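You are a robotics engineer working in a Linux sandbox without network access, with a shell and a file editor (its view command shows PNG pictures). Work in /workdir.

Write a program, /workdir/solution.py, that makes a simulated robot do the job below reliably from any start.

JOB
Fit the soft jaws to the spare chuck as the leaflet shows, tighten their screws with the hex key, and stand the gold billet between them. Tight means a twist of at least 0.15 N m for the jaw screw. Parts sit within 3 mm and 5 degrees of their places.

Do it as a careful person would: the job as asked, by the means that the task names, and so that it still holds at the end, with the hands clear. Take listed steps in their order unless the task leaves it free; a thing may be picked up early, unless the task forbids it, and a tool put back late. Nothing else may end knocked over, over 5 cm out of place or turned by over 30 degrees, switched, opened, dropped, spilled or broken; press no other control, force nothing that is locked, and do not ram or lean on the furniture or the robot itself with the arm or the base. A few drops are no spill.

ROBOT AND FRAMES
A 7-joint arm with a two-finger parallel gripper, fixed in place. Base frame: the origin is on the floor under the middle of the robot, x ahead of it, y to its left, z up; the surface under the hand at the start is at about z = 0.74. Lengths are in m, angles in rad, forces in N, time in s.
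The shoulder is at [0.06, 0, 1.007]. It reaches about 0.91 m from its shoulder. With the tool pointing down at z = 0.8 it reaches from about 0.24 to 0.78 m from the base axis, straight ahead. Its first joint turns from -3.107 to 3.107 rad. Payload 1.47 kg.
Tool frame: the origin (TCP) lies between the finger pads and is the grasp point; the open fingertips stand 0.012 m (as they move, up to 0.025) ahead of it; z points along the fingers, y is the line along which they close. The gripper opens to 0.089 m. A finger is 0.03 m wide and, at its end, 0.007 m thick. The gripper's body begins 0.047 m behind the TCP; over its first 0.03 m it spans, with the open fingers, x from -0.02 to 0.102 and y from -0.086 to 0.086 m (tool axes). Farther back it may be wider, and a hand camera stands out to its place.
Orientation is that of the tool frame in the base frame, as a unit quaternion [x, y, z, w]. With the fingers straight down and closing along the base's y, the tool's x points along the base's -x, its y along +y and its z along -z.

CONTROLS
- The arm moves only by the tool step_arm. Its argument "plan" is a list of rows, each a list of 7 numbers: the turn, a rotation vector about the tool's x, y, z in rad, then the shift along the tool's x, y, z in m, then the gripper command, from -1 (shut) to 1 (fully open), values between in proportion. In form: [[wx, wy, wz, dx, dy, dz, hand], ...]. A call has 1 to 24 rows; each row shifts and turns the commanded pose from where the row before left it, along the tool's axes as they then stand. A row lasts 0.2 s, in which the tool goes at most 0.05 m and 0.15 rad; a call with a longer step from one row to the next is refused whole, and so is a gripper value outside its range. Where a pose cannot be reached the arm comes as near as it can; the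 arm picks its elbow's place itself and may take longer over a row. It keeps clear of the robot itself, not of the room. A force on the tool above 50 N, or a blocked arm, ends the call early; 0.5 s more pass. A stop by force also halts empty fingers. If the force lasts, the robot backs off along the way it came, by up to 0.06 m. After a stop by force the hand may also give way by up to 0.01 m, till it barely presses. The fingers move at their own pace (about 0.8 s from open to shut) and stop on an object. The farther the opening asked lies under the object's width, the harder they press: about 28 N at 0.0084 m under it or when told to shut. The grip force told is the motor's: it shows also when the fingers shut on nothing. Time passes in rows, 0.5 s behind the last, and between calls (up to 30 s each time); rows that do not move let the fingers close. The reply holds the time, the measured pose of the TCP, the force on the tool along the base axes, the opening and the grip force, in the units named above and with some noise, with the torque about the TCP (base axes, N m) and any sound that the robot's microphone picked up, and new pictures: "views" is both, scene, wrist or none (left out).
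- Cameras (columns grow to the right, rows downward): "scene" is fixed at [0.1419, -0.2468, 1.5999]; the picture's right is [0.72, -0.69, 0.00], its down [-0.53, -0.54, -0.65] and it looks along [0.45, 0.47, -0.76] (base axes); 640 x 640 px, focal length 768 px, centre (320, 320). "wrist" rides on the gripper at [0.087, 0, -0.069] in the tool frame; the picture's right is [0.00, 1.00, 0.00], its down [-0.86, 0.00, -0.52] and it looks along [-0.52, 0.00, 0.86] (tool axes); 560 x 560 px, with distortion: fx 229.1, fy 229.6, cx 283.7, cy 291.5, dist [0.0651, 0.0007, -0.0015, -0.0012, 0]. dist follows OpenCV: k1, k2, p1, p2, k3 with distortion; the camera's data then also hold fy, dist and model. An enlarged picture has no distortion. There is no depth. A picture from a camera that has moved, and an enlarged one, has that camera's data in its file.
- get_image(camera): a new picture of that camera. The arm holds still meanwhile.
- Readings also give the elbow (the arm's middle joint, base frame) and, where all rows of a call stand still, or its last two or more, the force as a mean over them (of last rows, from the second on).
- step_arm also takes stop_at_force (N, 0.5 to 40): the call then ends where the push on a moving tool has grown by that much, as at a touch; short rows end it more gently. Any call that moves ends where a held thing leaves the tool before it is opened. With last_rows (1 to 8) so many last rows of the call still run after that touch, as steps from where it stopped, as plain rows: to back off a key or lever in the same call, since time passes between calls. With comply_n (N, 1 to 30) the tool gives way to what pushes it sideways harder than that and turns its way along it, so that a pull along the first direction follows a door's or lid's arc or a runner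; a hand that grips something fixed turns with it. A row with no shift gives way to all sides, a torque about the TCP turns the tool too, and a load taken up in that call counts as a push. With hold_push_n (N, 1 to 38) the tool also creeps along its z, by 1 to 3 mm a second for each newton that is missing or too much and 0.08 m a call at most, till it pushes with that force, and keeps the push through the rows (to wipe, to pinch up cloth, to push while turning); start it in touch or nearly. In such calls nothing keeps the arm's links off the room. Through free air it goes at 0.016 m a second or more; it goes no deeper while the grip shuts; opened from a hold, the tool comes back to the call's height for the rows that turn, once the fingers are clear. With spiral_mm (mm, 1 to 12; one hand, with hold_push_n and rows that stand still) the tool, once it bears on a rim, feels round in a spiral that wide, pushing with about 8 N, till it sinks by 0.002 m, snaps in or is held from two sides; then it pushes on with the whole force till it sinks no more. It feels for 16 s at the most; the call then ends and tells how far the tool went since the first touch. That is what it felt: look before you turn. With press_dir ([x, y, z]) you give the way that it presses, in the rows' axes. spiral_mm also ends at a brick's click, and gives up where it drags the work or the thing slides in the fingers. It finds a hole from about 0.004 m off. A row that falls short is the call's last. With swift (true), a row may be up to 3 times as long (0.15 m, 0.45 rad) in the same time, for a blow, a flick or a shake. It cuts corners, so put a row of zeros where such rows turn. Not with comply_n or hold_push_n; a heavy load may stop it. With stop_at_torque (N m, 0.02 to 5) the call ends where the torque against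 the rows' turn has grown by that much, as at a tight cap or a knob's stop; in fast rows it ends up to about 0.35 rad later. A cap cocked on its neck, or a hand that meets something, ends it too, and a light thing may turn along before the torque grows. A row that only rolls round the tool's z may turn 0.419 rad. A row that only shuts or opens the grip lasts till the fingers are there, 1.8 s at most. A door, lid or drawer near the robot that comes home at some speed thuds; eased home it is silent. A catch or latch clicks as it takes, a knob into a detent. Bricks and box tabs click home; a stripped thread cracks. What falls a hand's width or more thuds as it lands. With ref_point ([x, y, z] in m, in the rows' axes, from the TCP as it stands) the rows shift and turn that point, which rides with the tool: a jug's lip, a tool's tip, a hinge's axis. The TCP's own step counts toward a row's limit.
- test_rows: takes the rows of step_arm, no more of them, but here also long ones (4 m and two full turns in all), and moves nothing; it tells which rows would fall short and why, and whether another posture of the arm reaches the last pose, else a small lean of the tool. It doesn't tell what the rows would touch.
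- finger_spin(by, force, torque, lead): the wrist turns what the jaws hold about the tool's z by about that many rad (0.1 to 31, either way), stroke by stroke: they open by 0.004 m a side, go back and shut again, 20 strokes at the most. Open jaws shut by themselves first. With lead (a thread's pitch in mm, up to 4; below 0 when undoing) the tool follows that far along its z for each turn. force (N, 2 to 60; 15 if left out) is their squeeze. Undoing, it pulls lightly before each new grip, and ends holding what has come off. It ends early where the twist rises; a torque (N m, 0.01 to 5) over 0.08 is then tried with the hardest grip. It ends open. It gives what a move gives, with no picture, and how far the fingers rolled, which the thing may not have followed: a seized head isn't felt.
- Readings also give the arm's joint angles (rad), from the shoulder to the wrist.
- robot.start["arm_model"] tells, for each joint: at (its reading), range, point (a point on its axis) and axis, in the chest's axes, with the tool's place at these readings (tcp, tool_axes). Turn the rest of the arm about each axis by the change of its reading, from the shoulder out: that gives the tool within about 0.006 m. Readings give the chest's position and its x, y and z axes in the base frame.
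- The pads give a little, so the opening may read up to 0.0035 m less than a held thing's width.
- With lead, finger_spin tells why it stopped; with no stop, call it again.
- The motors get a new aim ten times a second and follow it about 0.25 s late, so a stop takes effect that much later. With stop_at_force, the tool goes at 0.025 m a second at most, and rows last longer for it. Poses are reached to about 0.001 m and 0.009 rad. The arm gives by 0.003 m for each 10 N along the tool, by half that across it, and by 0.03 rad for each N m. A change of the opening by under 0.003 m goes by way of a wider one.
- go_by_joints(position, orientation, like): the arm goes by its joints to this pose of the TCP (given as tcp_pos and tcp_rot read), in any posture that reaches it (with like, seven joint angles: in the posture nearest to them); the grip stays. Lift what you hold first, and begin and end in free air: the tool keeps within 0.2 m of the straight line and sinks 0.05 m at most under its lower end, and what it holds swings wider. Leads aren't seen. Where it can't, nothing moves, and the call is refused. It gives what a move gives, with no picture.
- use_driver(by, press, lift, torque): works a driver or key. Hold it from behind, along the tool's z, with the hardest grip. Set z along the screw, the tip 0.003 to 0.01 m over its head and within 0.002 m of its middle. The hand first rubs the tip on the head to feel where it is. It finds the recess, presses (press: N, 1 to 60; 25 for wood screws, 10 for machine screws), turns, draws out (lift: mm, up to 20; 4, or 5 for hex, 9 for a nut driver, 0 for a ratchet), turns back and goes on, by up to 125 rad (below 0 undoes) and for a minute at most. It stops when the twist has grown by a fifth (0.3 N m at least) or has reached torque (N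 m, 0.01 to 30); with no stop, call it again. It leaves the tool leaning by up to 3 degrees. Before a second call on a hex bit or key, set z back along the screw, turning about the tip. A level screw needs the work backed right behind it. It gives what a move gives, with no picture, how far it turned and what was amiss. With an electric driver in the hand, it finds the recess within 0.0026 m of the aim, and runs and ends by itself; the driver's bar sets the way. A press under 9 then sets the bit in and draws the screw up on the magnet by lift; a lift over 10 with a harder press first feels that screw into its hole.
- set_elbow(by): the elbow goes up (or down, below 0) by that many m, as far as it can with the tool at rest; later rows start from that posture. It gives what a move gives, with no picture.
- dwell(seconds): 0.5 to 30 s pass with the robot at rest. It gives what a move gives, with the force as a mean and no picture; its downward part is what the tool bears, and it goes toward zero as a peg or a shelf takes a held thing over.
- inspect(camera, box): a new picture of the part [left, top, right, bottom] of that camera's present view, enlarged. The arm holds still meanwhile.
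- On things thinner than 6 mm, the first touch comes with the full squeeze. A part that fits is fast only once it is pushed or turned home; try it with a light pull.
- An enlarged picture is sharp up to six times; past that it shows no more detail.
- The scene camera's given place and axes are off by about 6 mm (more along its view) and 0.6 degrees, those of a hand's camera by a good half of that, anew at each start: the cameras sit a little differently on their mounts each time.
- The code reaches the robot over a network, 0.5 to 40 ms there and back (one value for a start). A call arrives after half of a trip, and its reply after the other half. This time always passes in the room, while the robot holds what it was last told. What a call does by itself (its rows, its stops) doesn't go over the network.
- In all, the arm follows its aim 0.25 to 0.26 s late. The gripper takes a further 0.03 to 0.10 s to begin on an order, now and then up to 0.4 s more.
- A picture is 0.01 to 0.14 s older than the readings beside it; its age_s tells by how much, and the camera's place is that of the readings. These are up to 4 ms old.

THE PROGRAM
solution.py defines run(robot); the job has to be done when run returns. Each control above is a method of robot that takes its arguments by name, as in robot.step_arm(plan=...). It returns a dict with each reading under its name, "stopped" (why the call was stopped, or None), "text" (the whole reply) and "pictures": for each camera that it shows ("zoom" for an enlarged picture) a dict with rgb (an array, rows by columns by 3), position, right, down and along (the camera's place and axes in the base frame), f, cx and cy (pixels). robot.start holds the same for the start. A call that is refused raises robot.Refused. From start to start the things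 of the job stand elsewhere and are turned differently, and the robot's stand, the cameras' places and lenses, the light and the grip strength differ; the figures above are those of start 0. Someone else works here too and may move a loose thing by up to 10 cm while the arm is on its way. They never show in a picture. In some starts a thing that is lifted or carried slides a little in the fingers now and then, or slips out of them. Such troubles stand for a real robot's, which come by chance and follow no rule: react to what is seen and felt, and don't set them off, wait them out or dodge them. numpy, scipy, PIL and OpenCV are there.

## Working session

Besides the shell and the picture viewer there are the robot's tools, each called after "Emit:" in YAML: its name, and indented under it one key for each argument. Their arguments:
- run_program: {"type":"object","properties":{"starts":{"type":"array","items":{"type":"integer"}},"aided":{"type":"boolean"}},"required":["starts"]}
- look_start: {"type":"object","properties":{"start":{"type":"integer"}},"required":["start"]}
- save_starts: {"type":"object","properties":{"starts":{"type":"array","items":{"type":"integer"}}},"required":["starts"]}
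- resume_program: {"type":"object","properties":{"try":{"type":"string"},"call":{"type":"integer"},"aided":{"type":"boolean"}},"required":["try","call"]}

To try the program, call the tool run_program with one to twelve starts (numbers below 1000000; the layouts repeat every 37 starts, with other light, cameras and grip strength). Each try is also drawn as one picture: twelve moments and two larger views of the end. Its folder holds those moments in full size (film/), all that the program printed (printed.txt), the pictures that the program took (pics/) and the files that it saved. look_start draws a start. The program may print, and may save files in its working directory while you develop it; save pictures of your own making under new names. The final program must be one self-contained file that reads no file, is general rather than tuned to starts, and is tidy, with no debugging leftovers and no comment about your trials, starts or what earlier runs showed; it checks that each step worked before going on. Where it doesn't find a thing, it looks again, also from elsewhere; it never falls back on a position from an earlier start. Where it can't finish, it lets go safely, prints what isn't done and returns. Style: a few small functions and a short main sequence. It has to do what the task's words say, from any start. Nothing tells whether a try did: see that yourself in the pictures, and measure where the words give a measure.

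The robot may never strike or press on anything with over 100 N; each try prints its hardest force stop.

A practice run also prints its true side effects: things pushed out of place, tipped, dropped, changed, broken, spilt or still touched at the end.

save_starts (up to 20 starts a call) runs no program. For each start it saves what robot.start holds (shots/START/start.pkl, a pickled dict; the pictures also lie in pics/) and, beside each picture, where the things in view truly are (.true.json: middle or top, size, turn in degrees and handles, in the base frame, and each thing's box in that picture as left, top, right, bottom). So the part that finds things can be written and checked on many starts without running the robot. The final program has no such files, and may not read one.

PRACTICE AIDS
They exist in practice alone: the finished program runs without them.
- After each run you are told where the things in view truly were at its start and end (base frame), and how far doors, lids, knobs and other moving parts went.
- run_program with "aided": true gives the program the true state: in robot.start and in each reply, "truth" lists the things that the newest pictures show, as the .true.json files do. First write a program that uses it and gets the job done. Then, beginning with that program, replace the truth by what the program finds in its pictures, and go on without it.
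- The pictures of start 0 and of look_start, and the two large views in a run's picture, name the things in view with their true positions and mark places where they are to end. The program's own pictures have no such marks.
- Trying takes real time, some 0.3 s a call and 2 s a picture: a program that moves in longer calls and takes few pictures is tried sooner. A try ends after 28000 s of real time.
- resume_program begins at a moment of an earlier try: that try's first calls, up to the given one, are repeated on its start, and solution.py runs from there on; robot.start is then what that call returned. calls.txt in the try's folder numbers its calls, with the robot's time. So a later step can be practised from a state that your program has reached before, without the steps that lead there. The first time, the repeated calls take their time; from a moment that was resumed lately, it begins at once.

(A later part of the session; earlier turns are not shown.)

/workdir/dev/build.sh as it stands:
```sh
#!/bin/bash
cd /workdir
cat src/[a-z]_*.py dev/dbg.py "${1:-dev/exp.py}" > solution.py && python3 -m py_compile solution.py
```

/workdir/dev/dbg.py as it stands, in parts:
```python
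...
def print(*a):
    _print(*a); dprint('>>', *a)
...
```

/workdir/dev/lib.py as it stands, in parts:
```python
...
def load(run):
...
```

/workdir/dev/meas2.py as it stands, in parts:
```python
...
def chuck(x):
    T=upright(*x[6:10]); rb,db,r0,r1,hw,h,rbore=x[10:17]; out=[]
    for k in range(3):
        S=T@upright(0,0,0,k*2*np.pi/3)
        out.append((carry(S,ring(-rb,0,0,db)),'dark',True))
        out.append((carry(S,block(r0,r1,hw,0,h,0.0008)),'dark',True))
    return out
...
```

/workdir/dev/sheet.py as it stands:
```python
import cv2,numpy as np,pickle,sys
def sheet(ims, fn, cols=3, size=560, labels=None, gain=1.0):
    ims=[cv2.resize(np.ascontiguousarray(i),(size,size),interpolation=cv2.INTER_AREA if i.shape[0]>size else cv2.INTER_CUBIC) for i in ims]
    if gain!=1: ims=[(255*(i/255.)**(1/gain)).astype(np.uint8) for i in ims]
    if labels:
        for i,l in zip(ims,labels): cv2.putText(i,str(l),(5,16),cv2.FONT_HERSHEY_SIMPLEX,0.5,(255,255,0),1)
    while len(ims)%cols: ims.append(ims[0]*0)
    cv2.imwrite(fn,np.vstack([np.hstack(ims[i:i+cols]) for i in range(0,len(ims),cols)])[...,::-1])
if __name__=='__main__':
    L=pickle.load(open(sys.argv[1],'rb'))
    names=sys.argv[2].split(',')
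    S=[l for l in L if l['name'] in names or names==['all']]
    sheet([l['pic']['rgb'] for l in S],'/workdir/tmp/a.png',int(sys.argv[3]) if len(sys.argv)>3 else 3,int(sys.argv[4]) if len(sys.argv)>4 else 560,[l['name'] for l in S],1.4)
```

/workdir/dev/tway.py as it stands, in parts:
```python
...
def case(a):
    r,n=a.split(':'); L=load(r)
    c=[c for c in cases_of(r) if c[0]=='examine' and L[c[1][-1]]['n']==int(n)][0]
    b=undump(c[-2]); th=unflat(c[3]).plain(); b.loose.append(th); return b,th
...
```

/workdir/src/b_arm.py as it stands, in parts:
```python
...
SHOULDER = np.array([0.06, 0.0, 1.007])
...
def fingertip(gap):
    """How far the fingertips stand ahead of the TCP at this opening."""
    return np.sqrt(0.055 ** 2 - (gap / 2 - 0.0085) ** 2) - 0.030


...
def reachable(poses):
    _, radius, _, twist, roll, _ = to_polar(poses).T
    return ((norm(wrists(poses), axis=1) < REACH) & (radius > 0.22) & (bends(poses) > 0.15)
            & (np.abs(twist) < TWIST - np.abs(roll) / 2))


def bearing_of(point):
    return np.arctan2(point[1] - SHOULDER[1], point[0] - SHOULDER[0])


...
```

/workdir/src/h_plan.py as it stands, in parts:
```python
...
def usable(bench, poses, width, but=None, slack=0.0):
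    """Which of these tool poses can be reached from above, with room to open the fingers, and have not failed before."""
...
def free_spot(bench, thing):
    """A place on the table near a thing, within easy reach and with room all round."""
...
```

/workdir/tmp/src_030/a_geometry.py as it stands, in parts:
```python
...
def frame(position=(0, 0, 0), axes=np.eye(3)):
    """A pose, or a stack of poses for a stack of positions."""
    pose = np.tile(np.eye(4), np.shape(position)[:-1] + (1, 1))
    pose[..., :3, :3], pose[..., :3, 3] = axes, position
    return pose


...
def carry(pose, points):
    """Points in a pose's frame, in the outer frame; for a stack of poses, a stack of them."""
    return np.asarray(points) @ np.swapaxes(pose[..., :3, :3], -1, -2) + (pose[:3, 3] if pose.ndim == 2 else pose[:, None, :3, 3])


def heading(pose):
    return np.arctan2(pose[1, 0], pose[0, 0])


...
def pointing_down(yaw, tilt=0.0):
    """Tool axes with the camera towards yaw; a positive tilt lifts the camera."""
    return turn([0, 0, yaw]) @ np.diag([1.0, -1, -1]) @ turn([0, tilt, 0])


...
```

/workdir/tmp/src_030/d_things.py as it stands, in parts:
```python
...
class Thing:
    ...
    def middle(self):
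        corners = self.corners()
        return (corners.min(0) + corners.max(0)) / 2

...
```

```bash
cd /workdir; cat dev/dbg.py dev/drops.py dev/lg dev/show.py dev/ed.py
```

```text
# ================= debug layer (development only) =================
import pickle, time as _time
np.set_printoptions(suppress=True, precision=2, linewidth=200)
LOG = []; HEAD = np.zeros(3)
_print = print
def dprint(*a):
    with open('dbg.txt', 'a') as fh: _print(*a, file=fh)
def print(*a):
    _print(*a); dprint('>>', *a)
class Spy:
    def __init__(self, robot):
        self._r = robot; self.start = robot.start; self.Refused = robot.Refused; self.n = 0; self.last = robot.start
    def __getattr__(self, name):
        f = getattr(self._r, name)
        def call(**kw):
            r = f(**kw); self.n += 1
            if 'tcp_pos' in r: self.last = r
            if r.get('pictures'):
                pic = dict(list(r['pictures'].values())[0]); rgb = pic.pop('rgb')
                LOG.append(dict(n=self.n, pic=pic, png=cv2.imencode('.png', rgb)[1], truth=r.get('truth'), tcp=self.last['tcp_pos'], rot=self.last['tcp_rot'], gap=self.last['finger_gap'], t=self.last['t'], joints=self.last['joint angles']))
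                with open('log.pkl', 'ab') as fh: pickle.dump(LOG[-1], fh)
            odd = {k: v for k, v in r.items() if k.startswith(('heard', 'out of', 'turned', 'the tool went'))}
            st = r.get('stopped')
            if odd or (st and 'as was asked' not in st):
                dprint(f'   [{self.n} t={r.get("t")} {name}]', st or '', odd or '', 'p', r.get('tcp_pos'), 'gap', r.get('finger_gap'), 'J', np.round(self.last['joint angles'], 1))
            return r
        return call
NAMES = {KEY: 'brass drive key', JAW: 'soft jaw', SCREW: 'jaw screw', HEX_KEY: 'red-handled hex key', BILLET: 'anodized setting billet', RACK: 'screw rack', HOLDER: 'key holder', SHAFT: 'red-handled hex key'}
MID = {KEY: [0, 0, .009], JAW: [.0063, 0, .015], SCREW: [0, 0, .0215], HEX_KEY: [0, 0, .058], BILLET: [0, 0, .03], RACK: [0, 0, .014], HOLDER: [0, 0, .02], SHAFT: [0, 0, .058]}
def vs_truth(thing):
    T = [t for t in (LOG[-1]['truth'] or []) if t['name'] == NAMES[thing.kind]]
    if not T: return None
    c = carry(thing.pose, MID[thing.kind]); t = min(T, key=lambda t: norm(c - t['centre']))
    dy = (np.degrees(heading(thing.pose)) - t['yaw'] + 90) % 180 - 90 if thing.kind.turns else 0
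    return np.r_[(c - t['centre']) * 1000, dy].round(1)
def flat(t): return t.kind.name, t.pose, t.sunk, t.wobbly
def dump(b): return dict(chuck=b.chuck, leaflet=b.leaflet, loose=[flat(t) for t in b.loose], fitted=[flat(t) for t in b.fitted], handled=[k.name for k in b.handled], key_yaw=b.key_yaw)
_follow = Arm.follow
def follow(self, path, **limits):
    ok = _follow(self, path, **limits)
    if not ok and not self.reply['stopped']:
        dprint(self.robot.n, 'SHORT', (inv(self.pose) @ path[-1])[:3, 3].round(3), len(path), 'polar', to_polar(self.pose[None])[0], 'J', np.round(self.joints, 1), [l for l in self.reply['text'].split('\n') if 'short' in l or 'reach' in l])
    return ok
Arm.follow = follow
def DEBUG(what, arm, *a):
    n = f'{arm.robot.n} t{arm.reply["t"]:.0f}'
    if what in ('relocate', 'hold'):
        with open('things.pkl', 'ab') as fh: pickle.dump((what, len(LOG) - 1, 'shaft' if a[0].kind is SHAFT else a[0].kind.name, a[0].pose, a[0].sunk, a[1].pose, arm.mount, arm.pose), fh)
    if what == 'relocate' and a[0].kind is SHAFT and a[2] > 0.1: pass
    elif what == 'relocate':
        dprint(n, 'see', a[0].kind.name, 'moved', ((a[1].pose - a[0].pose)[:2, 3] * 1000).round(1), f'{np.degrees(apart(a[0].pose, a[1].pose)[1]):.1f} share {a[2]:.2f} err', vs_truth(a[1]))
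    elif what == 'hold':
        dprint(n, '  hold', (a[3] * [1000, 1000, 57.3]).round(1), f'share {a[2]:.2f} err0', vs_truth(a[0]), 'err', vs_truth(a[1]))
    elif what == 'survey':
        with open('cases.pkl', 'ab') as fh: pickle.dump(('survey', list(range(len(LOG)))[-400:], [v.told for v in a[1]], dump(a[0]), arm.mount), fh)
    elif what == 'examine':
        b = a[1]
        if b:
            with open('things.pkl', 'ab') as fh:
                for i in range(len(a[2])): pickle.dump((what, len(LOG) - 1 - i, b.kind.name, a[0].pose, b.sunk, b.pose, arm.mount, arm.pose), fh)
            with open('cases.pkl', 'ab') as fh: pickle.dump(('examine', list(range(len(LOG)))[-len(a[2]):], flat(a[0]), flat(b), dump(a[3]), arm.mount), fh)
        dprint(n, 'examine', a[0].kind.name, ((inv(a[3].chuck) @ frame(a[0].middle()))[:3, 3] * 1000).round(), 'up', a[0].pose[2, :3].round(), '->', *([b.pose[2, :3].round(2), contrasts(a[2], b), 'err', vs_truth(b)] if b else []))
    elif what == 'tip':
        l = inv(arm.pose) @ a[1]; was = inv(arm.pose) @ a[0]
        dprint(n, '  tip', (l[:3, 3] * 1000).round(1), 'change', ((l - was)[:3, 3] * 1000).round(1), f'pitch {np.degrees(l[0, 2]):.1f} err', vs_truth(Thing(HEX_KEY, a[1])), 'screws', [(round(t['centre'][2] * 1000), t['yaw']) for t in LOG[-1]['truth'] or [] if t['name'] == 'jaw screw'])
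    elif what in ('head', 'twist'):
        if what == 'head': HEAD[:] = a[0]
        if arm.load: dprint(n, '   ', what, (((arm.pose @ arm.load.pose)[:3, 3] - HEAD) * 1000).round(1), 'F', arm.reply['contact_force'], 'M', arm.reply['moment'], f'J3 {arm.joints[2]:.1f}')
    elif what == 'grip':
        dprint(n, f'  grip gap {arm.gap*1000:.1f}/{a[0].width*1000:.0f} tilt {np.degrees(np.arccos(min(1,-arm.pose[2,2]))):.0f} bend {bends(arm.pose[None])[0]:.1f} J', np.round(arm.joints, 1))
    elif what in ('lowered', 'spiral'):
        dprint(n, ' ', what, ((arm.pose - a[0])[:3, 3] * 1000).round(1), 'F', arm.reply['contact_force'])
    elif what != 'driver': dprint(n, what, *a)
_run = run
def run(robot):
    import traceback
    try: _run(Spy(robot))
    except Exception as e:
        dprint(traceback.format_exc()); _print('CRASH', repr(e), traceback.extract_tb(e.__traceback__)[-1][1:3])
# repeated drops of one thing of each kind (practice only)
PATIENCE = 5
LIMIT = 20 * 60
OTHERS = []
_nearest = Bench.nearest
def nearest(self, kind):
    things = [t for t in _nearest(self, kind) if not any(k is kind and norm(t.middle() - p) < 0.01 for k, p in OTHERS)]
    if not things: raise Retry(f'no loose {kind.name} is to be seen')
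    return things
def drop(arm, bench, goal, rng):
    kind = arm.load.kind
    path = route(arm, bench, goal)
    if not len(path): path = np.array([arm.aim] * 3)
    path = np.r_[path, path[-1:], path[-1:]]
    k = int(rng.integers(0, len(path))); first = max(0, k - 18)
    if first: arm.follow(path[:first])
    rows = []
    for i, pose in enumerate(path[first:k + 4], first):
        step, arm.aim = inv(arm.aim) @ pose, pose
        rows.append([*Rotation.from_matrix(step[:3, :3]).as_rotvec().tolist(), *step[:3, 3].tolist(), -1.0 if i < k - 1 else min(1.0, 2 * (arm.gap + 0.006) / OPEN - 1)])
    arm.hand = rows[-1][-1]; arm.act('step_arm', plan=rows)
    dprint(arm.robot.n, 'INJECT', kind.name, k, len(path), ((inv(bench.chuck) @ path[k])[:3, 3] * 1000).round())
def recover(arm, bench, kind, known):
    mishaps = 0
    while mishaps < PATIENCE:
        try:
            if not known:
                if arm.load: put_down(arm, bench)
                withdraw(arm, bench); survey(arm, bench); known = True
                if len([t for t in bench.fitted if t.kind is kind]) > COUNT[kind]: return 'in place'
            if kind is HEX_KEY:
                take(arm, bench, kind, lambda keys: plan_driver(bench, keys[0]))
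                return wound_back(arm, carry(bench.chuck, [0.04, 0, 0.07]))
            return raised(take(arm, bench, kind, lambda things: choose(bench, things, variants(bench.places(kind)), SMALL_TILTS, 0.35)).pose, 0.045)
        except (Retry, arm.robot.Refused) as mishap:
            dprint('>>', mishap); mishaps, known = mishaps + 1, False
COUNT = {}
def run(robot):
    import traceback
    t0 = _time.time(); rng = np.random.default_rng(int(robot.start['pictures']['scene']['rgb'].sum())); tally = []
    try:
        arm = Arm(Spy(robot)); bench = Bench(find_chuck(arm)); withdraw(arm, bench); survey(arm, bench)
        kinds, before = PLANS[int(rng.integers(len(PLANS)))]
        for kind in before:
            while bench.places(kind):
                try: fit_part(arm, bench, kind)
                except Retry as e: dprint('>>', e); withdraw(arm, bench); survey(arm, bench)
        t0 = _time.time()
        for kind in kinds:
            OTHERS.extend((kind, t.middle()) for t in bench.nearest(kind)[1:])
        Bench.nearest = nearest
        kinds = list(kinds); turn_ = 0
        while kinds and _time.time() - t0 < LIMIT:
            kind = kinds[turn_ % len(kinds)]; turn_ += 1
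            COUNT[kind] = len([t for t in bench.fitted if t.kind is kind])
            goal = recover(arm, bench, kind, True)
            for again in range(2):
                if not isinstance(goal, np.ndarray) or _time.time() - t0 > LIMIT: break
                drop(arm, bench, goal @ inv(held(arm)), rng); n, t1 = arm.robot.n, _time.time()
                goal = recover(arm, bench, kind, False)
                tally.append(f'{kind.name}:{"FAIL" if goal is None else "ok"}({arm.robot.n - n}c {_time.time() - t1:.0f}s)'); dprint('RESULT', tally[-1])
            if isinstance(goal, np.ndarray):
                with suppress(Retry): put_down(arm, bench)
            else:
                if arm.load: arm.grip(OPEN)
                kinds.remove(kind)
                if goal is None: STOCK[kind] -= bench.missing(kind)
                withdraw(arm, bench); survey(arm, bench)
    except Exception as e:
        dprint(traceback.format_exc()); _print('CRASH', repr(e), traceback.extract_tb(e.__traceback__)[-1][1:3])
    _print(*tally)
#!/bin/bash
# lg run from to : debug lines between call numbers
grep -v "^contact\|^moment\|^finger\|^grip_\|^joint\|^elbow\|^chest\|^tcp\|^t:\|^$\| driver \|^turned\|^stop\|^mean\|^st$\|^sto$" /workdir/runs/$1/dbg.txt | sed 's/; the commanded pose is now the measured one//; s/ J \[.*//; s/^ *\[//; s/the tool went since the first touch/went/; s/stopped in row [0-9]*: //; s/it sank and bears again, or is held from two sides/sank/; s/ step_arm\]//; s/; trying again//' | awk -v a=${2:-0} -v b=${3:-99999} '{if ($1+0>0) n=$1+0} n>=a && n<=b' | cut -c1-${4:-150}
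from lib import *
# show.py run:n,n,n ...   pictures by call number, with expected (green) and found (magenta) outlines
ims=[]
for a in sys.argv[2:]:
    r,ns=a.split(':'); L=load(r); T={L[t[1]]['n']:t for t in things_of(r)}
    for n in map(int,ns.split(',')):
        l=min(L,key=lambda l:abs(l['n']-n))
        if l['n'] in T:
            what,i,k,p0,sunk,p1,M,P=T[l['n']]; v=View(l['pic'],M)
            im=draw(v,Thing(KN[k],p0,sunk).shapes(),col=(0,255,0)); ims.append(draw(v,Thing(KN[k],p1,sunk).shapes(),im=im))
        else: ims.append(draw(View(l['pic']),[]))
size=int(sys.argv[1]); sheet(ims,'../tmp/a.png',1280//size,size)
def sub(f, a, b):
    f='/workdir/'+f; s=open(f).read(); assert s.count(a)==1, (f,a,s.count(a)); open(f,'w').write(s.replace(a,b))
def between(f, a, b, new):
    f='/workdir/'+f; s=open(f).read(); i=s.index(a); j=s.index(b,i) if b else len(s); open(f,'w').write(s[:i]+new+s[j:])
```

```bash
cd /workdir; dev/lg2 032_start18 0 9999 140 | tail -70
```

```text
62 t110 grip gap 12.0/12 tilt 0
64 INJECT key 1 17 [-150 183 86]
98 t173 ex key [-154 185 -57] up [0 0 1] -> [0 0 1] [0.98 0.98] err [1 -0.5 -0.6 -0.4]
113 t194 grip gap 12.1/12 tilt 0
RESULT key:ok(50c 111s)
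115 INJECT key 1 18 [-153 184 86]
145 t255 ex key [-151 222 -55] up [-1 0 0] -> [-1 0 0] [0.99 0.97] err [1.1 -0.4 -0.6 -0.4]
161 t281 grip gap 12.2/12 tilt 5
190 t313 grip gap 11.8/12 tilt 0
RESULT key:ok(76c 184s)
215 t340 grip gap 30.1/30 tilt 10
217 INJECT soft jaw 7 16 [63 79 56]
246 t416 ex soft jaw [14 199 -51] up [0 0 1] -> [0 0 1] [0.95 0.94] err [0.2 -0.3 -0.6 -0.1]
260 t460 ex key [-43 178 -57] up [0 0 1] -> [0 0 1] [1 0.97] err [0.5 -0.2 -0.6 0.2]
271 t478 grip gap 30.0/30 tilt 0
RESULT soft jaw:ok(55c 259s)
273 INJECT soft jaw 9 14 [51 22 89]
302 t550 ex soft jaw [70 165 -51] up [0 -1 0] -> [0 -1 0] [0.99 1 ] err [1 -0 -0.9 0 ]
323 t600 grip gap 67.2/67 tilt 1
342 t638 grip gap 67.0/67 tilt 5
369 t668 grip gap 29.9/30 tilt 0
RESULT soft jaw:ok(97c 327s)
390 t691 grip gap 12.0/12 tilt 0
392 t=695.0 {'heard': 'thud'} p [0.5854, 0.3036, 0.8903] gap 0.0182
392 INJECT key 6 17 [-59 135 86]
425 t753 ex key [-44 149 -55] up [-1 0 0] -> [-1 0 0] [0.86 0.97] err [0.6 -0.3 -0.6 1.6]
446 t790 grip gap 12.1/12 tilt 0
479 t832 grip gap 11.9/12 tilt 0
504 t867 grip gap 11.9/12 tilt 0
537 t907 grip gap 11.9/12 tilt 0
567 t946 grip gap 12.1/12 tilt 0
587 t976 grip gap 12.2/12 tilt 0
>> the key did not go into its place
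>> the key did not go into its place
637 t1053 ex key [-184 237 -55] up [-1 0 0] -> [-1 0 0] [1 0.97] err [0.6 -0.7 -0.6 65.1]
648 t1079 grip gap 12.2/12 tilt 0
668 t1108 grip gap 12.0/12 tilt 0
>> the key did not come up
670 t=1110.4 the held thing left the tool p [0.4108, 0.4588, 0.8226] gap 0.0
698 t1163 ex key [-180 240 -55] up [-1 0 0] -> [-1 0 0] [0.98 1 ] err [0.4 -0.8 -0.6 81.2]
720 t1198 grip gap 12.0/12 tilt 0
752 t1237 grip gap 11.9/12 tilt 0
775 t1269 grip gap 12.0/12 tilt 0
807 t1308 grip gap 11.9/12 tilt 0
827 t1338 grip gap 12.2/12 tilt 0
853 t1371 grip gap 12.1/12 tilt 0
>> the key could not be taken up
896 t1439 grip gap 11.9/12 tilt 0
922 t1473 grip gap 12.0/12 tilt 0
944 t1504 grip gap 12.0/12 tilt 0
964 t1534 grip gap 11.9/12 tilt 0
989 t1568 grip gap 12.2/12 tilt 0
1021 t1605 grip gap 12.0/12 tilt 0
>> the key could not be taken up
RESULT key:FAIL(640c 1103s)
```

```bash
cd /workdir; dev/lg2 032_start20 0 9999 140 | tail -90
```

```text
55 t109 grip gap 29.7/30 tilt 0
57 t=112.5 {'heard': 'thud'} p [0.6409, 0.1685, 0.8931] gap 0.0356
57 INJECT soft jaw 4 10 [57 63 89]
86 t184 ex soft jaw [-32 233 -51] up [0 -1 0] -> [0 -1 0] [1 0.98] err [0.5 0.5 -0.3 0.9]
99 t214 ex soft jaw [41 254 -51] up [0 0 1] -> [0 0 1] [0.96 0.81] err [-0.9 0.4 0 0.3]
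109 t252 grip gap 30.0/30 tilt 0
148 t303 grip gap 67.2/67 tilt 55
173 t331 grip gap 30.2/30 tilt 0
RESULT soft jaw:ok(117c 406s)
176 INJECT soft jaw 20 25 [-25 -11 82]
208 t411 ex soft jaw [-67 -373 -51] up [0 1 0] -> [0.28 -0.92 0.27] [0.59 0.66] err [-65 -392.4 -59.6 49.1]
221 t456 ex soft jaw [69 -118 -13] up [-1 0 0] -> [-1 0 0] [0.53 -0.09] err [81 -117.2 -37.6 -75.8]
235 t496 ex soft jaw [-81 -115 -13] up [-1 0 0] -> [-1 0 0] [0.53 0.02] err [-65.2 -116.6 -37.6 -75.9]
247 t533 ex soft jaw [-12 156 175] up [-1 0 0] -> [-1 0 0] [-0 0.18] err [-29.9 -116.5 18.4 22.2]
253 t569 dragged [57 -57 0] [-1 -0 -11] tilt 40
265 t588 ex soft jaw [-16 -448 -40] up [0 -1 0] -> [-1 0 0] [0.04 0.01] err [-8.1 -478.1 -50.6 26.8]
>> no loose soft jaw is to be seen
301 t678 ex soft jaw [-72 -397 -51] up [0 -1 0] -> [-0.01 1 0.02] [0.48 0.64] err [-61.5 -393.6 -58.7 45.8]
315 t725 ex soft jaw [-80 -346 -33] up [-1 0 0] -> [-0.01 0.98 0.22] [0.4 0.59] err [-77.9 -366.6 -56.5 45.8]
328 t767 ex soft jaw [69 -119 -13] up [-1 0 0] -> [-1 0 0] [0.03 0.49] err [70.2 -131.2 -30.5 -73.2]
342 t806 ex soft jaw [-60 -104 -38] up [0 0 1] -> [-1 0 0] [0.53 0.03] err [-60.6 -110.8 -50.6 -75.8]
386 t923 ex soft jaw [-96 -363 -35] up [0 -1 0] -> [-0.04 -1 0.01] [0.62 0.53] err [-76.6 -362.7 -58.7 45.4]
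404 t971 ex soft jaw [-72 -397 -51] up [0 -1 0] -> [0.09 0.1 -0.99] [0.47 0.62] err [-59.7 -393.8 -61 44.8]
419 t1016 ex soft jaw [69 -119 -13] up [-1 0 0] -> [-1 0 0] [0.04 0.49] err [70.2 -131.1 -30.5 -73 ]
433 t1054 ex soft jaw [-60 -104 -38] up [0 0 1] -> [-1 0 0] [0.53 0.03] err [-60.6 -110.9 -50.6 14 ]
>> no loose soft jaw is to be seen
469 t1152 ex soft jaw [-73 -397 -51] up [0 -1 0] -> [0.09 0.08 -0.99] [0.48 0.62] err [-59.9 -393.6 -61 44.9]
483 t1195 ex soft jaw [70 -118 -13] up [-1 0 0] -> [-1 0 0] [0.04 0.49] err [70 -131.2 -30.5 -73 ]
497 t1235 ex soft jaw [-80 -346 -33] up [-1 0 0] -> [-0.02 0.99 0.16] [0.39 0.62] err [-78.6 -366.3 -57.7 45.8]
510 t1276 ex soft jaw [-81 -115 -13] up [-1 0 0] -> [-1 0 0] [0.51 0.02] err [-65.3 -111.2 -50.6 -75.9]
556 t1392 ex soft jaw [-69 -366 -51] up [0 -1 0] -> [0 1 -0.02] [0.55 0.51] err [-55.5 -367.8 -58.6 -44.2]
570 t1434 ex soft jaw [-92 -362 -16] up [-1 0 0] -> [-0.03 -1 0.02] [0.63 0.54] err [-76.5 -362.9 -58.6 45.3]
583 t1472 ex soft jaw [70 -118 -13] up [-1 0 0] -> [-1 0 0] [0.02 0.49] err [70.2 -131.6 -30.5 -73 ]
598 t1509 ex soft jaw [-381 286 -33] up [-1 0 0] -> [-1 0 0] [0.18 0.04] err [-416.4 36 18.4 -64.8]
>> no loose soft jaw is to be seen
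639 t1602 ex soft jaw [-73 -397 -51] up [0 -1 0] -> [0.09 0.08 -0.99] [0.48 0.64] err [-60.1 -393.6 -61.8 44.9]
653 t1647 ex soft jaw [-80 -346 -33] up [-1 0 0] -> [-0.02 0.99 0.11] [0.38 0.6 ] err [-78.9 -365.9 -58 45.8]
666 t1687 ex soft jaw [70 -118 -13] up [-1 0 0] -> [-1 0 0] [0.51 -0.09] err [81.5 -117.5 -37.6 -75.9]
679 t1722 ex soft jaw [12 -100 33] up [-1 0 0] -> [-1 0 0] [0.3 0.15] err [17.3 -111.7 -37.6 8.4]
725 t1838 ex soft jaw [-69 -366 -51] up [0 -1 0] -> [0 1 -0] [0.58 0.49] err [-55.5 -368 -58.4 -44.2]
739 t1880 ex soft jaw [-92 -361 -16] up [-1 0 0] -> [-0.03 -1 0.03] [0.63 0.53] err [-76.5 -363 -59.2 45.5]
752 t1919 ex soft jaw [70 -118 -13] up [-1 0 0] -> [-1 0 0] [0.52 -0.08] err [81.2 -117 -37.6 -76 ]
765 t1953 ex soft jaw [12 -100 33] up [-1 0 0] -> [-1 0 0] [0.24 0.12] err [18.8 -107.7 -50.6 14.1]
>> no loose soft jaw is to be seen
799 t2042 ex soft jaw [-79 -396 -33] up [-1 0 0] -> [0 -1 0] [0.41 0.52] err [-64.7 -396.8 -69.3 45.8]
812 t2086 ex soft jaw [69 -118 -13] up [-1 0 0] -> [-1 0 0] [0.02 0.49] err [70 -131.5 -30.5 -73 ]
826 t2125 ex soft jaw [-80 -346 -33] up [-1 0 0] -> [-0.01 0.99 0.16] [0.39 0.61] err [-78.3 -366.1 -57.2 45.8]
839 t2164 ex soft jaw [-60 -104 -38] up [0 0 1] -> [-1 0 0] [0.52 0.03] err [-61 -111.1 -50.6 -76 ]
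883 t2281 ex soft jaw [-96 -363 -35] up [0 -1 0] -> [-0.03 -1 0.01] [0.62 0.55] err [-76.4 -362.7 -59.1 45.3]
899 t2326 ex soft jaw [-79 -396 -33] up [-1 0 0] -> [0 -1 0] [0.4 0.55] err [-64.6 -396.7 -69.3 45.8]
913 t2368 ex soft jaw [69 -118 -13] up [-1 0 0] -> [-1 0 0] [0.02 0.41] err [70.4 -130.9 -30.5 -73 ]
927 t2403 ex soft jaw [-60 -104 -38] up [0 0 1] -> [-1 0 0] [0.52 0.03] err [-60.7 -110.6 -50.6 -75.9]
>> no loose soft jaw is to be seen
RESULT soft jaw:FAIL(751c 2814s)
```

```bash
cd /workdir; dev/lg 032_start18 425 800 170 | grep -v set_elbow | head -90; cd dev; python3 show.py 320 032_start18:425,443,458,475,491,500,520,533,549,563,579,583
```

```text
425 t753 examine key [-44. 149. -55.] up [-1.  0.  0.] -> [-1.  0.  0.] [0.86 0.97] err [ 0.6 -0.3 -0.6  1.6]
431 t777 see key moved [-0.7 -0.1] 0.1 share 0.69 err [-0.1 -0.4 -0.6  1.7]
446 t790   grip gap 12.1/12 tilt 0 bend 0.8
463 t805   lowered [-0.1  0.2 -0.1] F [-0.1, 0.2, 0.2]
467 t808 see key moved [0.7 0.5] 0.1 share 0.68 err [  0.5  -0.2  -0.6 -35.9]
471 t824 see key moved [-0.2 -0.1] 0.1 share 0.68 err [  0.3  -0.4  -0.6 -35.8]
479 t832   grip gap 11.9/12 tilt 0 bend 0.7
490 t842   lowered [-0.1  0.3  0. ] F [0.4, -0.5, -0.2]
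494 t845 see key moved [0.5 0.2] 0.0 share 0.68 err [ 0.3 -0.6 -0.6 62.6]
498 t860 see key moved [-0.2 -0. ] 0.1 share 0.68 err [ 0.1 -0.6 -0.6 62.7]
504 t867   grip gap 11.9/12 tilt 0 bend 0.7
521 t883   lowered [0.8 0.4 0.4] F [0.2, 0.6, 0.3]
525 t886 see key moved [ 1.  -0.3] 0.0 share 0.69 err [  0.7  -1.   -0.6 -11.5]
529 t900 see key moved [-0.1 -0.1] 0.1 share 0.68 err [  0.6  -1.2  -0.6 -11.6]
537 t907   grip gap 11.9/12 tilt 0 bend 0.7
554 t922   lowered [ 0.   0.6 -0.2] F [0.3, 0.1, 0.6]
558 t926 see key moved [0.9 0.5] 0.3 share 0.70 err [  0.6  -0.2  -0.6 -28.9]
562 t940 see key moved [ 0.1 -0.1] 0.1 share 0.68 err [  0.7  -0.4  -0.6 -28.7]
567 t946   grip gap 12.1/12 tilt 0 bend 0.7
573 t953   lowered [0.5 0.1 0. ] F [0.1, 0.2, 0.5]
577 t956 see key moved [ 0.4 -0.2] 0.4 share 0.68 err [  0.2   0.   -0.6 -88.1]
581 t969 see key moved [0.1 0.1] 0.1 share 0.68 err [  0.3   0.1  -0.6 -88. ]
587 t976   grip gap 12.2/12 tilt 0 bend 0.7
590 t979   lowered [-1.6 -0.9 13. ] F [-1.5, -0.6, -0.4]
>> the key did not go into its place
593 t982   lowered [ 0.7 -0.4 12.9] F [0.3, 0.3, -0.2]
596 t986   lowered [-0.8  0.9 13.1] F [-0.7, -0.2, -0.3]
599 t989   lowered [ 0.6 -0.5 12.8] F [0.5, 0.4, 0.5]
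602 t992   lowered [-0.1 -0.8 12.7] F [-0.1, 0.3, 0.4]
605 t995   lowered [ 1.9 -0.8 13. ] F [-0.1, 0.2, 0.6]
608 t998   lowered [-0.9  2.1 19.4] F [-0.1, 0.5, 1.1]
>> the key did not go into its place
637 t1053 examine key [-184.  237.  -55.] up [-1.  0.  0.] -> [-1.  0.  0.] [1.   0.97] err [ 0.6 -0.7 -0.6 65.1]
642 t1072 see key moved [ 0.1 -0.6] 0.9 share 0.68 err [ 0.7 -1.2 -0.6 64.2]
648 t1079   grip gap 12.2/12 tilt 0 bend 0.7
654 t1085   lowered [0.5 1.  0.1] F [0.6, 0.1, 0.8]
658 t1088 see key moved [ 0.7 -0.2] 0.2 share 0.68 err [ 0.4 -0.9 -0.6 -0.5]
662 t1102 see key moved [0.2 0.3] 0.0 share 0.70 err [ 0.6 -0.6 -0.6 -0.5]
668 t1108   grip gap 12.0/12 tilt 0 bend 0.7
>> the key did not come up
670 t=1110.4 the held thing left the tool  p [0.4108, 0.4588, 0.8226] gap 0.0
698 t1163 examine key [-180.  240.  -55.] up [-1.  0.  0.] -> [-1.  0.  0.] [0.98 1.  ] err [ 0.4 -0.8 -0.6 81.2]
704 t1185 see key moved [-0.1 -0.5] 1.7 share 0.68 err [ 0.1 -1.1 -0.6 79.5]
720 t1198   grip gap 12.0/12 tilt 0 bend 0.7
729 t1207   lowered [ 0.1  0.5 -1.2] F [0.5, 0.2, 1.1]
733 t1210 see key moved [ 0.  -0.1] 0.2 share 0.68 err [-0.2 -0.8 -0.6  5.2]
737 t1224 see key moved [ 0.6 -0.2] 0.0 share 0.70 err [ 0.4 -1.  -0.6  5.1]
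752 t1237   grip gap 11.9/12 tilt 0 bend 0.7
762 t1246   lowered [-0.  -0.5 -1.1] F [0.4, 0.3, 0.8]
766 t1250 see key moved [ 0.7 -0.9] 0.1 share 0.68 err [ 0.5 -0.6 -0.6 43.6]
770 t1263 see key moved [0.1 0.1] 0.2 share 0.69 err [ 0.5 -0.6 -0.6 43.4]
775 t1269   grip gap 12.0/12 tilt 0 bend 0.7
783 t1277   lowered [-0.4  0.2 -0.3] F [-0.5, 0.1, 0.7]
787 t1280 see key moved [ 0.  -0.1] 0.2 share 0.68 err [ -0.2  -0.9  -0.6 -26.9]
791 t1294 see key moved [ 0.5 -0.1] 0.2 share 0.69 err [  0.3  -1.   -0.6 -27.1]
```

View /workdir/tmp/a.png

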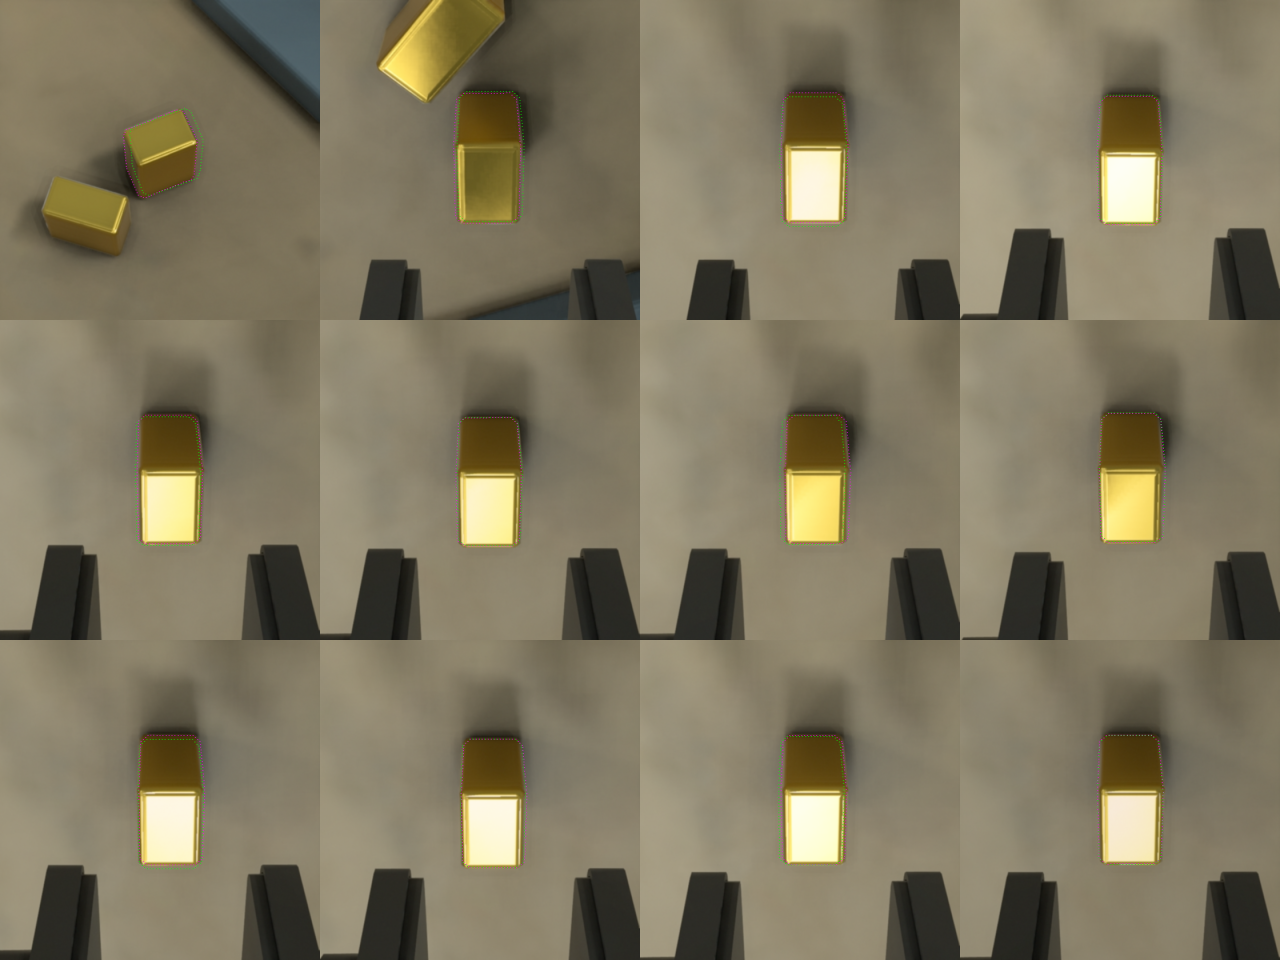

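```bash
cd /workdir; dev/build.sh; cat dev/tway.py dev/lib.py dev/tfall.py; cd dev; time python3 tway.py 032_start18:425 032_start18:637 032_start18:145
```

```text
from tplan import *
# tway.py run:n ... : plan for the thing examined at call n
def case(a):
    r,n=a.split(':'); L=load(r)
    c=[c for c in cases_of(r) if c[0]=='examine' and L[c[1][-1]]['n']==int(n)][0]
    b=undump(c[-2]); th=unflat(c[3]).plain(); b.loose.append(th); return b,th
if __name__=='__main__':
  for a in sys.argv[1:]:
    b,th=case(a); kind=th.kind
    t=time.time(); pl=(lambda keys: plan_driver(b,keys[0])) if kind is HEX_KEY else (lambda things: choose(b, things, variants(b.places(kind)), SMALL_TILTS,0.35))
    b.nearest=lambda k,b=b,others=b.loose[:-1]: [x for x in b.loose if x not in others]
    print(a,kind.name,fake_take(b,kind,pl)[0],f'{time.time()-t:.0f}s',flush=True)
import glob, pickle, sys, time
for f in sorted(glob.glob('/workdir/src/[a-z]_*.py')): exec(compile(open(f).read(), f, 'exec'))
sys.path.insert(0,'/workdir/dev')
from sheet import sheet
np.set_printoptions(suppress=True, precision=2, linewidth=200)
def load(run):
    out=[]
    with open(f'/workdir/runs/{run}/log.pkl','rb') as fh:
        while True:
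            try: l=pickle.load(fh)
            except EOFError: break
            if 'png' in l: l['pic']['rgb']=cv2.imdecode(l.pop('png'),1)
            out.append(l)
    return out
def draw(view, shapes, gain=1.3, im=None, col=(255,0,255)):
    if im is None: im = (255 * (np.clip(view.rgb,0,255) / 255) ** (1 / gain)).astype(np.uint8).copy()
    for k,b,n in outlines(view, shapes):
        for u, v in view.project(b @ shapes[k][0]):
            if 0 <= u < im.shape[1]-1 and 0 <= v < im.shape[0]: im[int(v), int(u):int(u)+2] = col
    return im
KN={k.name:k for k in STOCK}
KN['shaft']=SHAFT
DEBUG=lambda *a:None
def things_of(run):
    out=[]
    with open(f'/workdir/runs/{run}/things.pkl','rb') as fh:
        while True:
            try: out.append(pickle.load(fh))
            except EOFError: return out
def cases_of(run):
    out=[]
    with open(f'/workdir/runs/{run}/cases.pkl','rb') as fh:
        while True:
            try: out.append(pickle.load(fh))
            except EOFError: return out
def unflat(t): return Thing(KN[t[0]],*t[1:])
def undump(d):
    b=Bench(Thing(CHUCK,d['chuck'])); b.leaflet=d['leaflet']; b.loose=[unflat(t) for t in d['loose']]; b.fitted=[unflat(t) for t in d['fitted']]
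    b.handled={KN[k] for k in d['handled']}; b.key_yaw=d['key_yaw']; return b
def wire(im,view,solids,col=(255,255,0)):
    for into,half,r in solids:
        P=inv(into)
        if r: C=[carry(P,rod(r,z,z)[:32]) for z in (-half[2],half[2])]; E=[(c[i],c[i-1]) for c in C for i in range(32)]
        else:
            c=np.array(list(product((-1,1),repeat=3))); E=[(carry(P,a*half),carry(P,b*half)) for a in c for b in c if np.abs(a-b).sum()==2]
        for a,b in E:
            if min((a-view.pose[:3,3])@view.pose[:3,2],(b-view.pose[:3,3])@view.pose[:3,2])>0.02:
                cv2.line(im,tuple(view.project(a).astype(int).tolist()),tuple(view.project(b).astype(int).tolist()),col,1)
    return im
from tplan import *
rng=np.random.default_rng(int(sys.argv[1]))
for kind in [KN[k] for k in sys.argv[2:]]:
  for fall in kind.falls:
    for trial in range(3):
        b=bench_of(int(rng.integers(37))); t=time.time()
        b.loose=[th for th in b.loose if th.kind is not kind and (th.kind not in (KEY,JAW) or kind is KEY)]
        while True:
            side=1 if kind in (KEY,JAW) else -1
            p=carry(b.chuck,[rng.uniform(-.15,.1),side*rng.uniform(0.1,0.3),TABLE]); th=resting(kind,p,fall).moved(0,0,0,rng.uniform(0,6.28))
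            if distances(th.corners()+[0,0,.002],b.solids()[1:]).min()>0.002: break
        b.loose.append(th)
        pl=(lambda keys: plan_driver(b,keys[0])) if kind is HEX_KEY else (lambda things: choose(b, things, variants(b.places(kind)), SMALL_TILTS,0.35))
        print(kind.name,np.round(fall,1),((inv(b.chuck)@th.pose)[:2,3]*1000).round(),fake_take(b,kind,pl)[0],f'{time.time()-t:.0f}s',flush=True)
032_start18:425 key key[S t0/0 w12 d0 c0] key[S t0/0 w12 d8 c0] key[S t0/0 w12 d8 c0] key[S t0/0 w12 d8 c0] key[S t0/0 w12 d8 c0] key[S t0/0 w12 d8 c0] FAIL(key r0.577)  71s
032_start18:637 key key[S t0/0 w12 d8 c0] key[S t0/0 w12 d8 c0] key[S t0/0 w12 d8 c0] key[S t0/0 w12 d8 c0] key[S t0/0 w12 d8 c0] key[S t0/0 w12 d8 c0] FAIL(key r0.577)  66s
032_start18:145 key key[S t5/62 w12 d1 c23]  7s
real	2m30.020s
user	3m6.024s
sys	0m2.717s
```

```bash
cd /workdir/dev; cat tplan.py; cat > /tmp/t1.py <<'E'
import sys; sys.path.insert(0,'/workdir/dev'); sys.argv=sys.argv[:1]
from tway import *
b,th=case('032_start18:637')
print('chuck',b.chuck[:3,3],heading(b.chuck),[ (t.kind.name,(carry(inv(b.chuck),t.middle())*1000).round()) for t in b.loose])
sp=free_spot(b,th); print('spot',sp,carry(inv(b.chuck),sp),norm((sp-SHOULDER)[:2]))
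for tw in np.radians([45,-45,75,-75,105,-105,15]):
  row=[]
  for tilt in np.radians([-30,-20,-10,40,45,50,55,60,62]):
    poses=np.array([frame(sp+[0,0,h],pointing_down(bearing_of(sp)+tw,tilt))@frame([0,0,-fingertip(.012)]) for h in np.arange(0.004,0.03,0.002)])
    g=usable(b,poses,.012,th); r=reachable(poses)
    row.append(f'{np.degrees(tilt):.0f}:{"R" if r.any() else "-"}{(4+2*g.argmax()) if g.any() else "x"}')
  print(round(np.degrees(tw)),*row)
E
python3 /tmp/t1.py
```

```text
from lib import *
def bench_of(n):
    F,leaf,things=pickle.load(open(f'/workdir/tmp/layout{n}.pkl','rb'))
    b=Bench(Thing(CHUCK,F)); b.leaflet=leaf; b.loose=[Thing(KN[k],p,s) for k,p,s in things]
    if n==30: b.loose.append(resting(HEX_KEY,np.array([0.819,-0.147,b.table])).moved(0,0,0,np.radians(-115)))
    return b
def tell(plan,final):
    P=plan.thing.pose@plan.grasp; G=plan.goal.pose@plan.grasp
    tilt=np.degrees(np.arccos(np.clip([-P[2,2],-G[2,2]],-1,1))); deep=plan.thing.kind.corners[:,2].max()-carry(plan.grasp,[0,0,fingertip(plan.width)])[2]
    if final and tilt[0]<21 and min(bends(np.array([P,G])))>0.3 and plan.width<0.05: return ''
    return f'{plan.thing.kind.name[:3]}[{"" if final else "S "}t{tilt[0]:.0f}/{tilt[1]:.0f} w{plan.width*1000:.0f} d{deep*1000:.0f} c{np.degrees(cant(plan.goal)):.0f}] '
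def fake_take(b,kind,planner):
    out=''
    for _ in range(6):
        st=[t for t in b.nearest(kind) if t.stands_up()]
        plan=st and planner(st)
        if plan: b.loose.remove(plan.thing); return out+tell(plan,True),plan
        th=b.nearest(kind)[0]; plan=plan_stopover(b,th)
        if not plan:
            d=not th.sunk and plan_drag(b,th)
            if not d: break
            out+=f'drag[t{np.degrees(np.arccos(-d[0][2,2])):.0f} {(d[1]@b.chuck[:3,:2]*1000).round()}] '; b.loose.remove(th); b.loose.append(th.moved(*d[1])); continue
        out+=tell(plan,False); b.loose.remove(plan.thing); b.loose.append(settled(b,plan.goal))
    th=b.nearest(kind)[0]; b.loose.remove(th)
    return out+f'FAIL({kind.name} r{norm((th.middle()-SHOULDER)[:2]):.3f}) ',None
class Fake: pass
if __name__=='__main__':
  for n in map(int,sys.argv[1:]):
    b=bench_of(n); out=f'{n} r{norm((b.chuck[:3,3]-SHOULDER)[:2]):.3f}: '; t=time.time()
    for kind in (KEY,JAW,SCREW):
        while b.places(kind):
            o,g=fake_take(b,kind,lambda things: choose(b, things, variants(b.places(kind)), SMALL_TILTS, 0.35)); out+=o; b.fitted.append(g.goal if g else b.places(kind)[0])
    b.key_yaw=heading(b.nearest(HEX_KEY)[0].pose)
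    o,g=fake_take(b,HEX_KEY,lambda keys: plan_driver(b,keys[0])); out+=o
    if g:
        arm=Fake(); arm.load=Thing(HEX_KEY,inv(g.grasp)); worst=0; room=1
        for sc in [t for t in b.fitted if t.kind is SCREW]:
            seat=wound_back(arm,carry(sc.pose,[0,0,SCREW.height+0.012+0.01]))@g.grasp
            worst=max(worst,norm(wrists(seat[None])[0]))
            room=min(room,b.clearance(np.array([raised(seat,-0.035)@upright(yaw=a) for a in np.arange(0,STROKE,.2)]),*hand_shape(.018,.018)).min())
        out+=f'wrist {worst:.3f} room {room:.3f} '
        b.loose.append(g.goal)
        if g.goal.wobbly: o,g=fake_take(b,HEX_KEY,lambda keys: choose(b, keys, next(slots(b,HEX_KEY)), ALL_TILTS)); out+=o; b.loose+=[g.goal] if g else []
    out+=fake_take(b,BILLET,lambda things: choose(b, things, variants(b.places(BILLET)), SMALL_TILTS))[0]
    print(out,f'{time.time()-t:.0f}s',flush=True)
chuck [0.59 0.22 0.81] 0.002937799209204786 [('hex key', array([ 123., -262.,   -2.])), ('billet', array([  46., -201.,  -36.])), ('soft jaw', array([ 28., 267., -51.])), ('soft jaw', array([  5., 351., -51.])), ('key', array([-88., 284., -57.])), ('screw', array([ -90., -170.,  -39.])), ('screw', array([-116., -132.,  -39.])), ('screw', array([-143.,  -94.,  -39.])), ('key', array([-42., 177., -57.])), ('soft jaw', array([-187.,  101.,  -51.])), ('key holder', array([ 124., -262.,  -46.])), ('screw rack', array([-117., -131.,  -52.])), ('key', array([-183.,  236.,  -55.]))]
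spot [0.41 0.46 0.74] [-0.18  0.24 -0.07] 0.577280804748784
45 -30:R10 -20:R8 -10:R6 40:-x 45:-x 50:-x 55:-x 60:-x 62:-x
-45 -30:R10 -20:R8 -10:R6 40:-x 45:-x 50:-x 55:-x 60:-x 62:-x
75 -30:R10 -20:R8 -10:R6 40:R12 45:R14 50:R22 55:Rx 60:Rx 62:Rx
-75 -30:R10 -20:R8 -10:R6 40:R12 45:R14 50:R14 55:R16 60:R16 62:R16
105 -30:R10 -20:R8 -10:R6 40:R12 45:R14 50:R14 55:R16 60:R26 62:Rx
-105 -30:R10 -20:R8 -10:R6 40:R12 45:R14 50:R14 55:R16 60:R16 62:R16
15 -30:Rx -20:R8 -10:R6 40:-x 45:-x 50:-x 55:-x 60:-x 62:-x
```

```bash
cd /workdir; awk '/^587 /,/^637 /' runs/032_start18/dbg.txt | cut -c1-230 | head -40; sed -n 584,596p runs/032_start18/calls.txt | cut -c1-260; ls runs/032_start18 runs/032_start18/film
```

```text
587 t976   grip gap 12.2/12 tilt 0 bend 0.7 J [ 0.6  0.7  0.4  1.8 -0.3  0.8  0.3]
590 t979   lowered [-1.6 -0.9 13. ] F [-1.5, -0.6, -0.4]
>> the key did not go into its place
593 t982   lowered [ 0.7 -0.4 12.9] F [0.3, 0.3, -0.2]
596 t986   lowered [-0.8  0.9 13.1] F [-0.7, -0.2, -0.3]
599 t989   lowered [ 0.6 -0.5 12.8] F [0.5, 0.4, 0.5]
602 t992   lowered [-0.1 -0.8 12.7] F [-0.1, 0.3, 0.4]
605 t995   lowered [ 1.9 -0.8 13. ] F [-0.1, 0.2, 0.6]
608 t998   lowered [-0.9  2.1 19.4] F [-0.1, 0.5, 1.1]
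>> the key did not go into its place
   [633 t=1049.3 set_elbow]  {'out of reach, approached as far as the arm can': 'row 1'} p [0.3503, 0.4827, 0.855] gap 0.0002 J [ 1.3  0.5 -0.2  1.7 -0.3  1.   1. ]
637 t1053 examine key [-184.  237.  -55.] up [-1.  0.  0.] -> [-1.  0.  0.] [1.   0.97] err [ 0.6 -0.7 -0.6 65.1]
584 973.2 s step_arm
585 973.9 s step_arm
586 974.6 s step_arm
587 975.5 s step_arm
588 977.0 s step_arm
589 977.9 s step_arm
590 979.0 s step_arm
591 980.1 s step_arm
592 981.2 s step_arm
593 982.4 s step_arm
594 983.5 s step_arm
595 984.5 s step_arm
596 985.6 s step_arm
runs/032_start18:
calls.txt
cases.pkl
dbg.txt
film
film.png
log.pkl
pics
printed.txt
solution.py
things.pkl

runs/032_start18/film:
00_0s.png
01_37s.png
02_102s.png
03_158s.png
04_236s.png
05_329s.png
06_534s.png
07_751s.png
08_1036s.png
09_1222s.png
10_1437s.png
11_1635s.png
```

```bash
cd /workdir/dev; python3 - <<'E'
from lib import *
L=load('032_start20')
print([l['n'] for l in L if 176<l['n']<300])
for l in L:
    if 176<l['n']<200: print(l['n'],[(t['centre'],t['yaw'],t['size']) for t in l['truth'] if t['name']=='soft jaw'])
E
python3 show.py 426 032_start20:184,187,190,194,243,247
```

```text
[183, 186, 189, 192, 198, 208, 215, 221, 228, 235, 241, 247, 258, 265, 273, 276, 279, 282, 289]
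183 [([0.579, 0.17, 0.824], 166.0, [0.067, 0.03, 0.03]), ([0.63, 0.426, 0.755], -25.0, [0.067, 0.03, 0.03]), ([0.719, 0.526, 0.755], 50.0, [0.067, 0.03, 0.03])]
186 [([0.579, 0.17, 0.824], 166.0, [0.067, 0.03, 0.03]), ([0.63, 0.426, 0.755], -25.0, [0.067, 0.03, 0.03]), ([0.719, 0.526, 0.755], 50.0, [0.067, 0.03, 0.03])]
189 [([0.579, 0.17, 0.824], 166.0, [0.067, 0.03, 0.03]), ([0.63, 0.426, 0.755], -25.0, [0.067, 0.03, 0.03]), ([0.719, 0.526, 0.755], 50.0, [0.067, 0.03, 0.03])]
192 [([0.579, 0.17, 0.824], 166.0, [0.067, 0.03, 0.03]), ([0.63, 0.426, 0.755], -25.0, [0.067, 0.03, 0.03]), ([0.719, 0.526, 0.755], 50.0, [0.067, 0.03, 0.03])]
198 [([0.579, 0.17, 0.824], 166.0, [0.067, 0.03, 0.03]), ([0.63, 0.426, 0.755], -25.0, [0.067, 0.03, 0.03]), ([0.719, 0.526, 0.755], 50.0, [0.067, 0.03, 0.03])]
```

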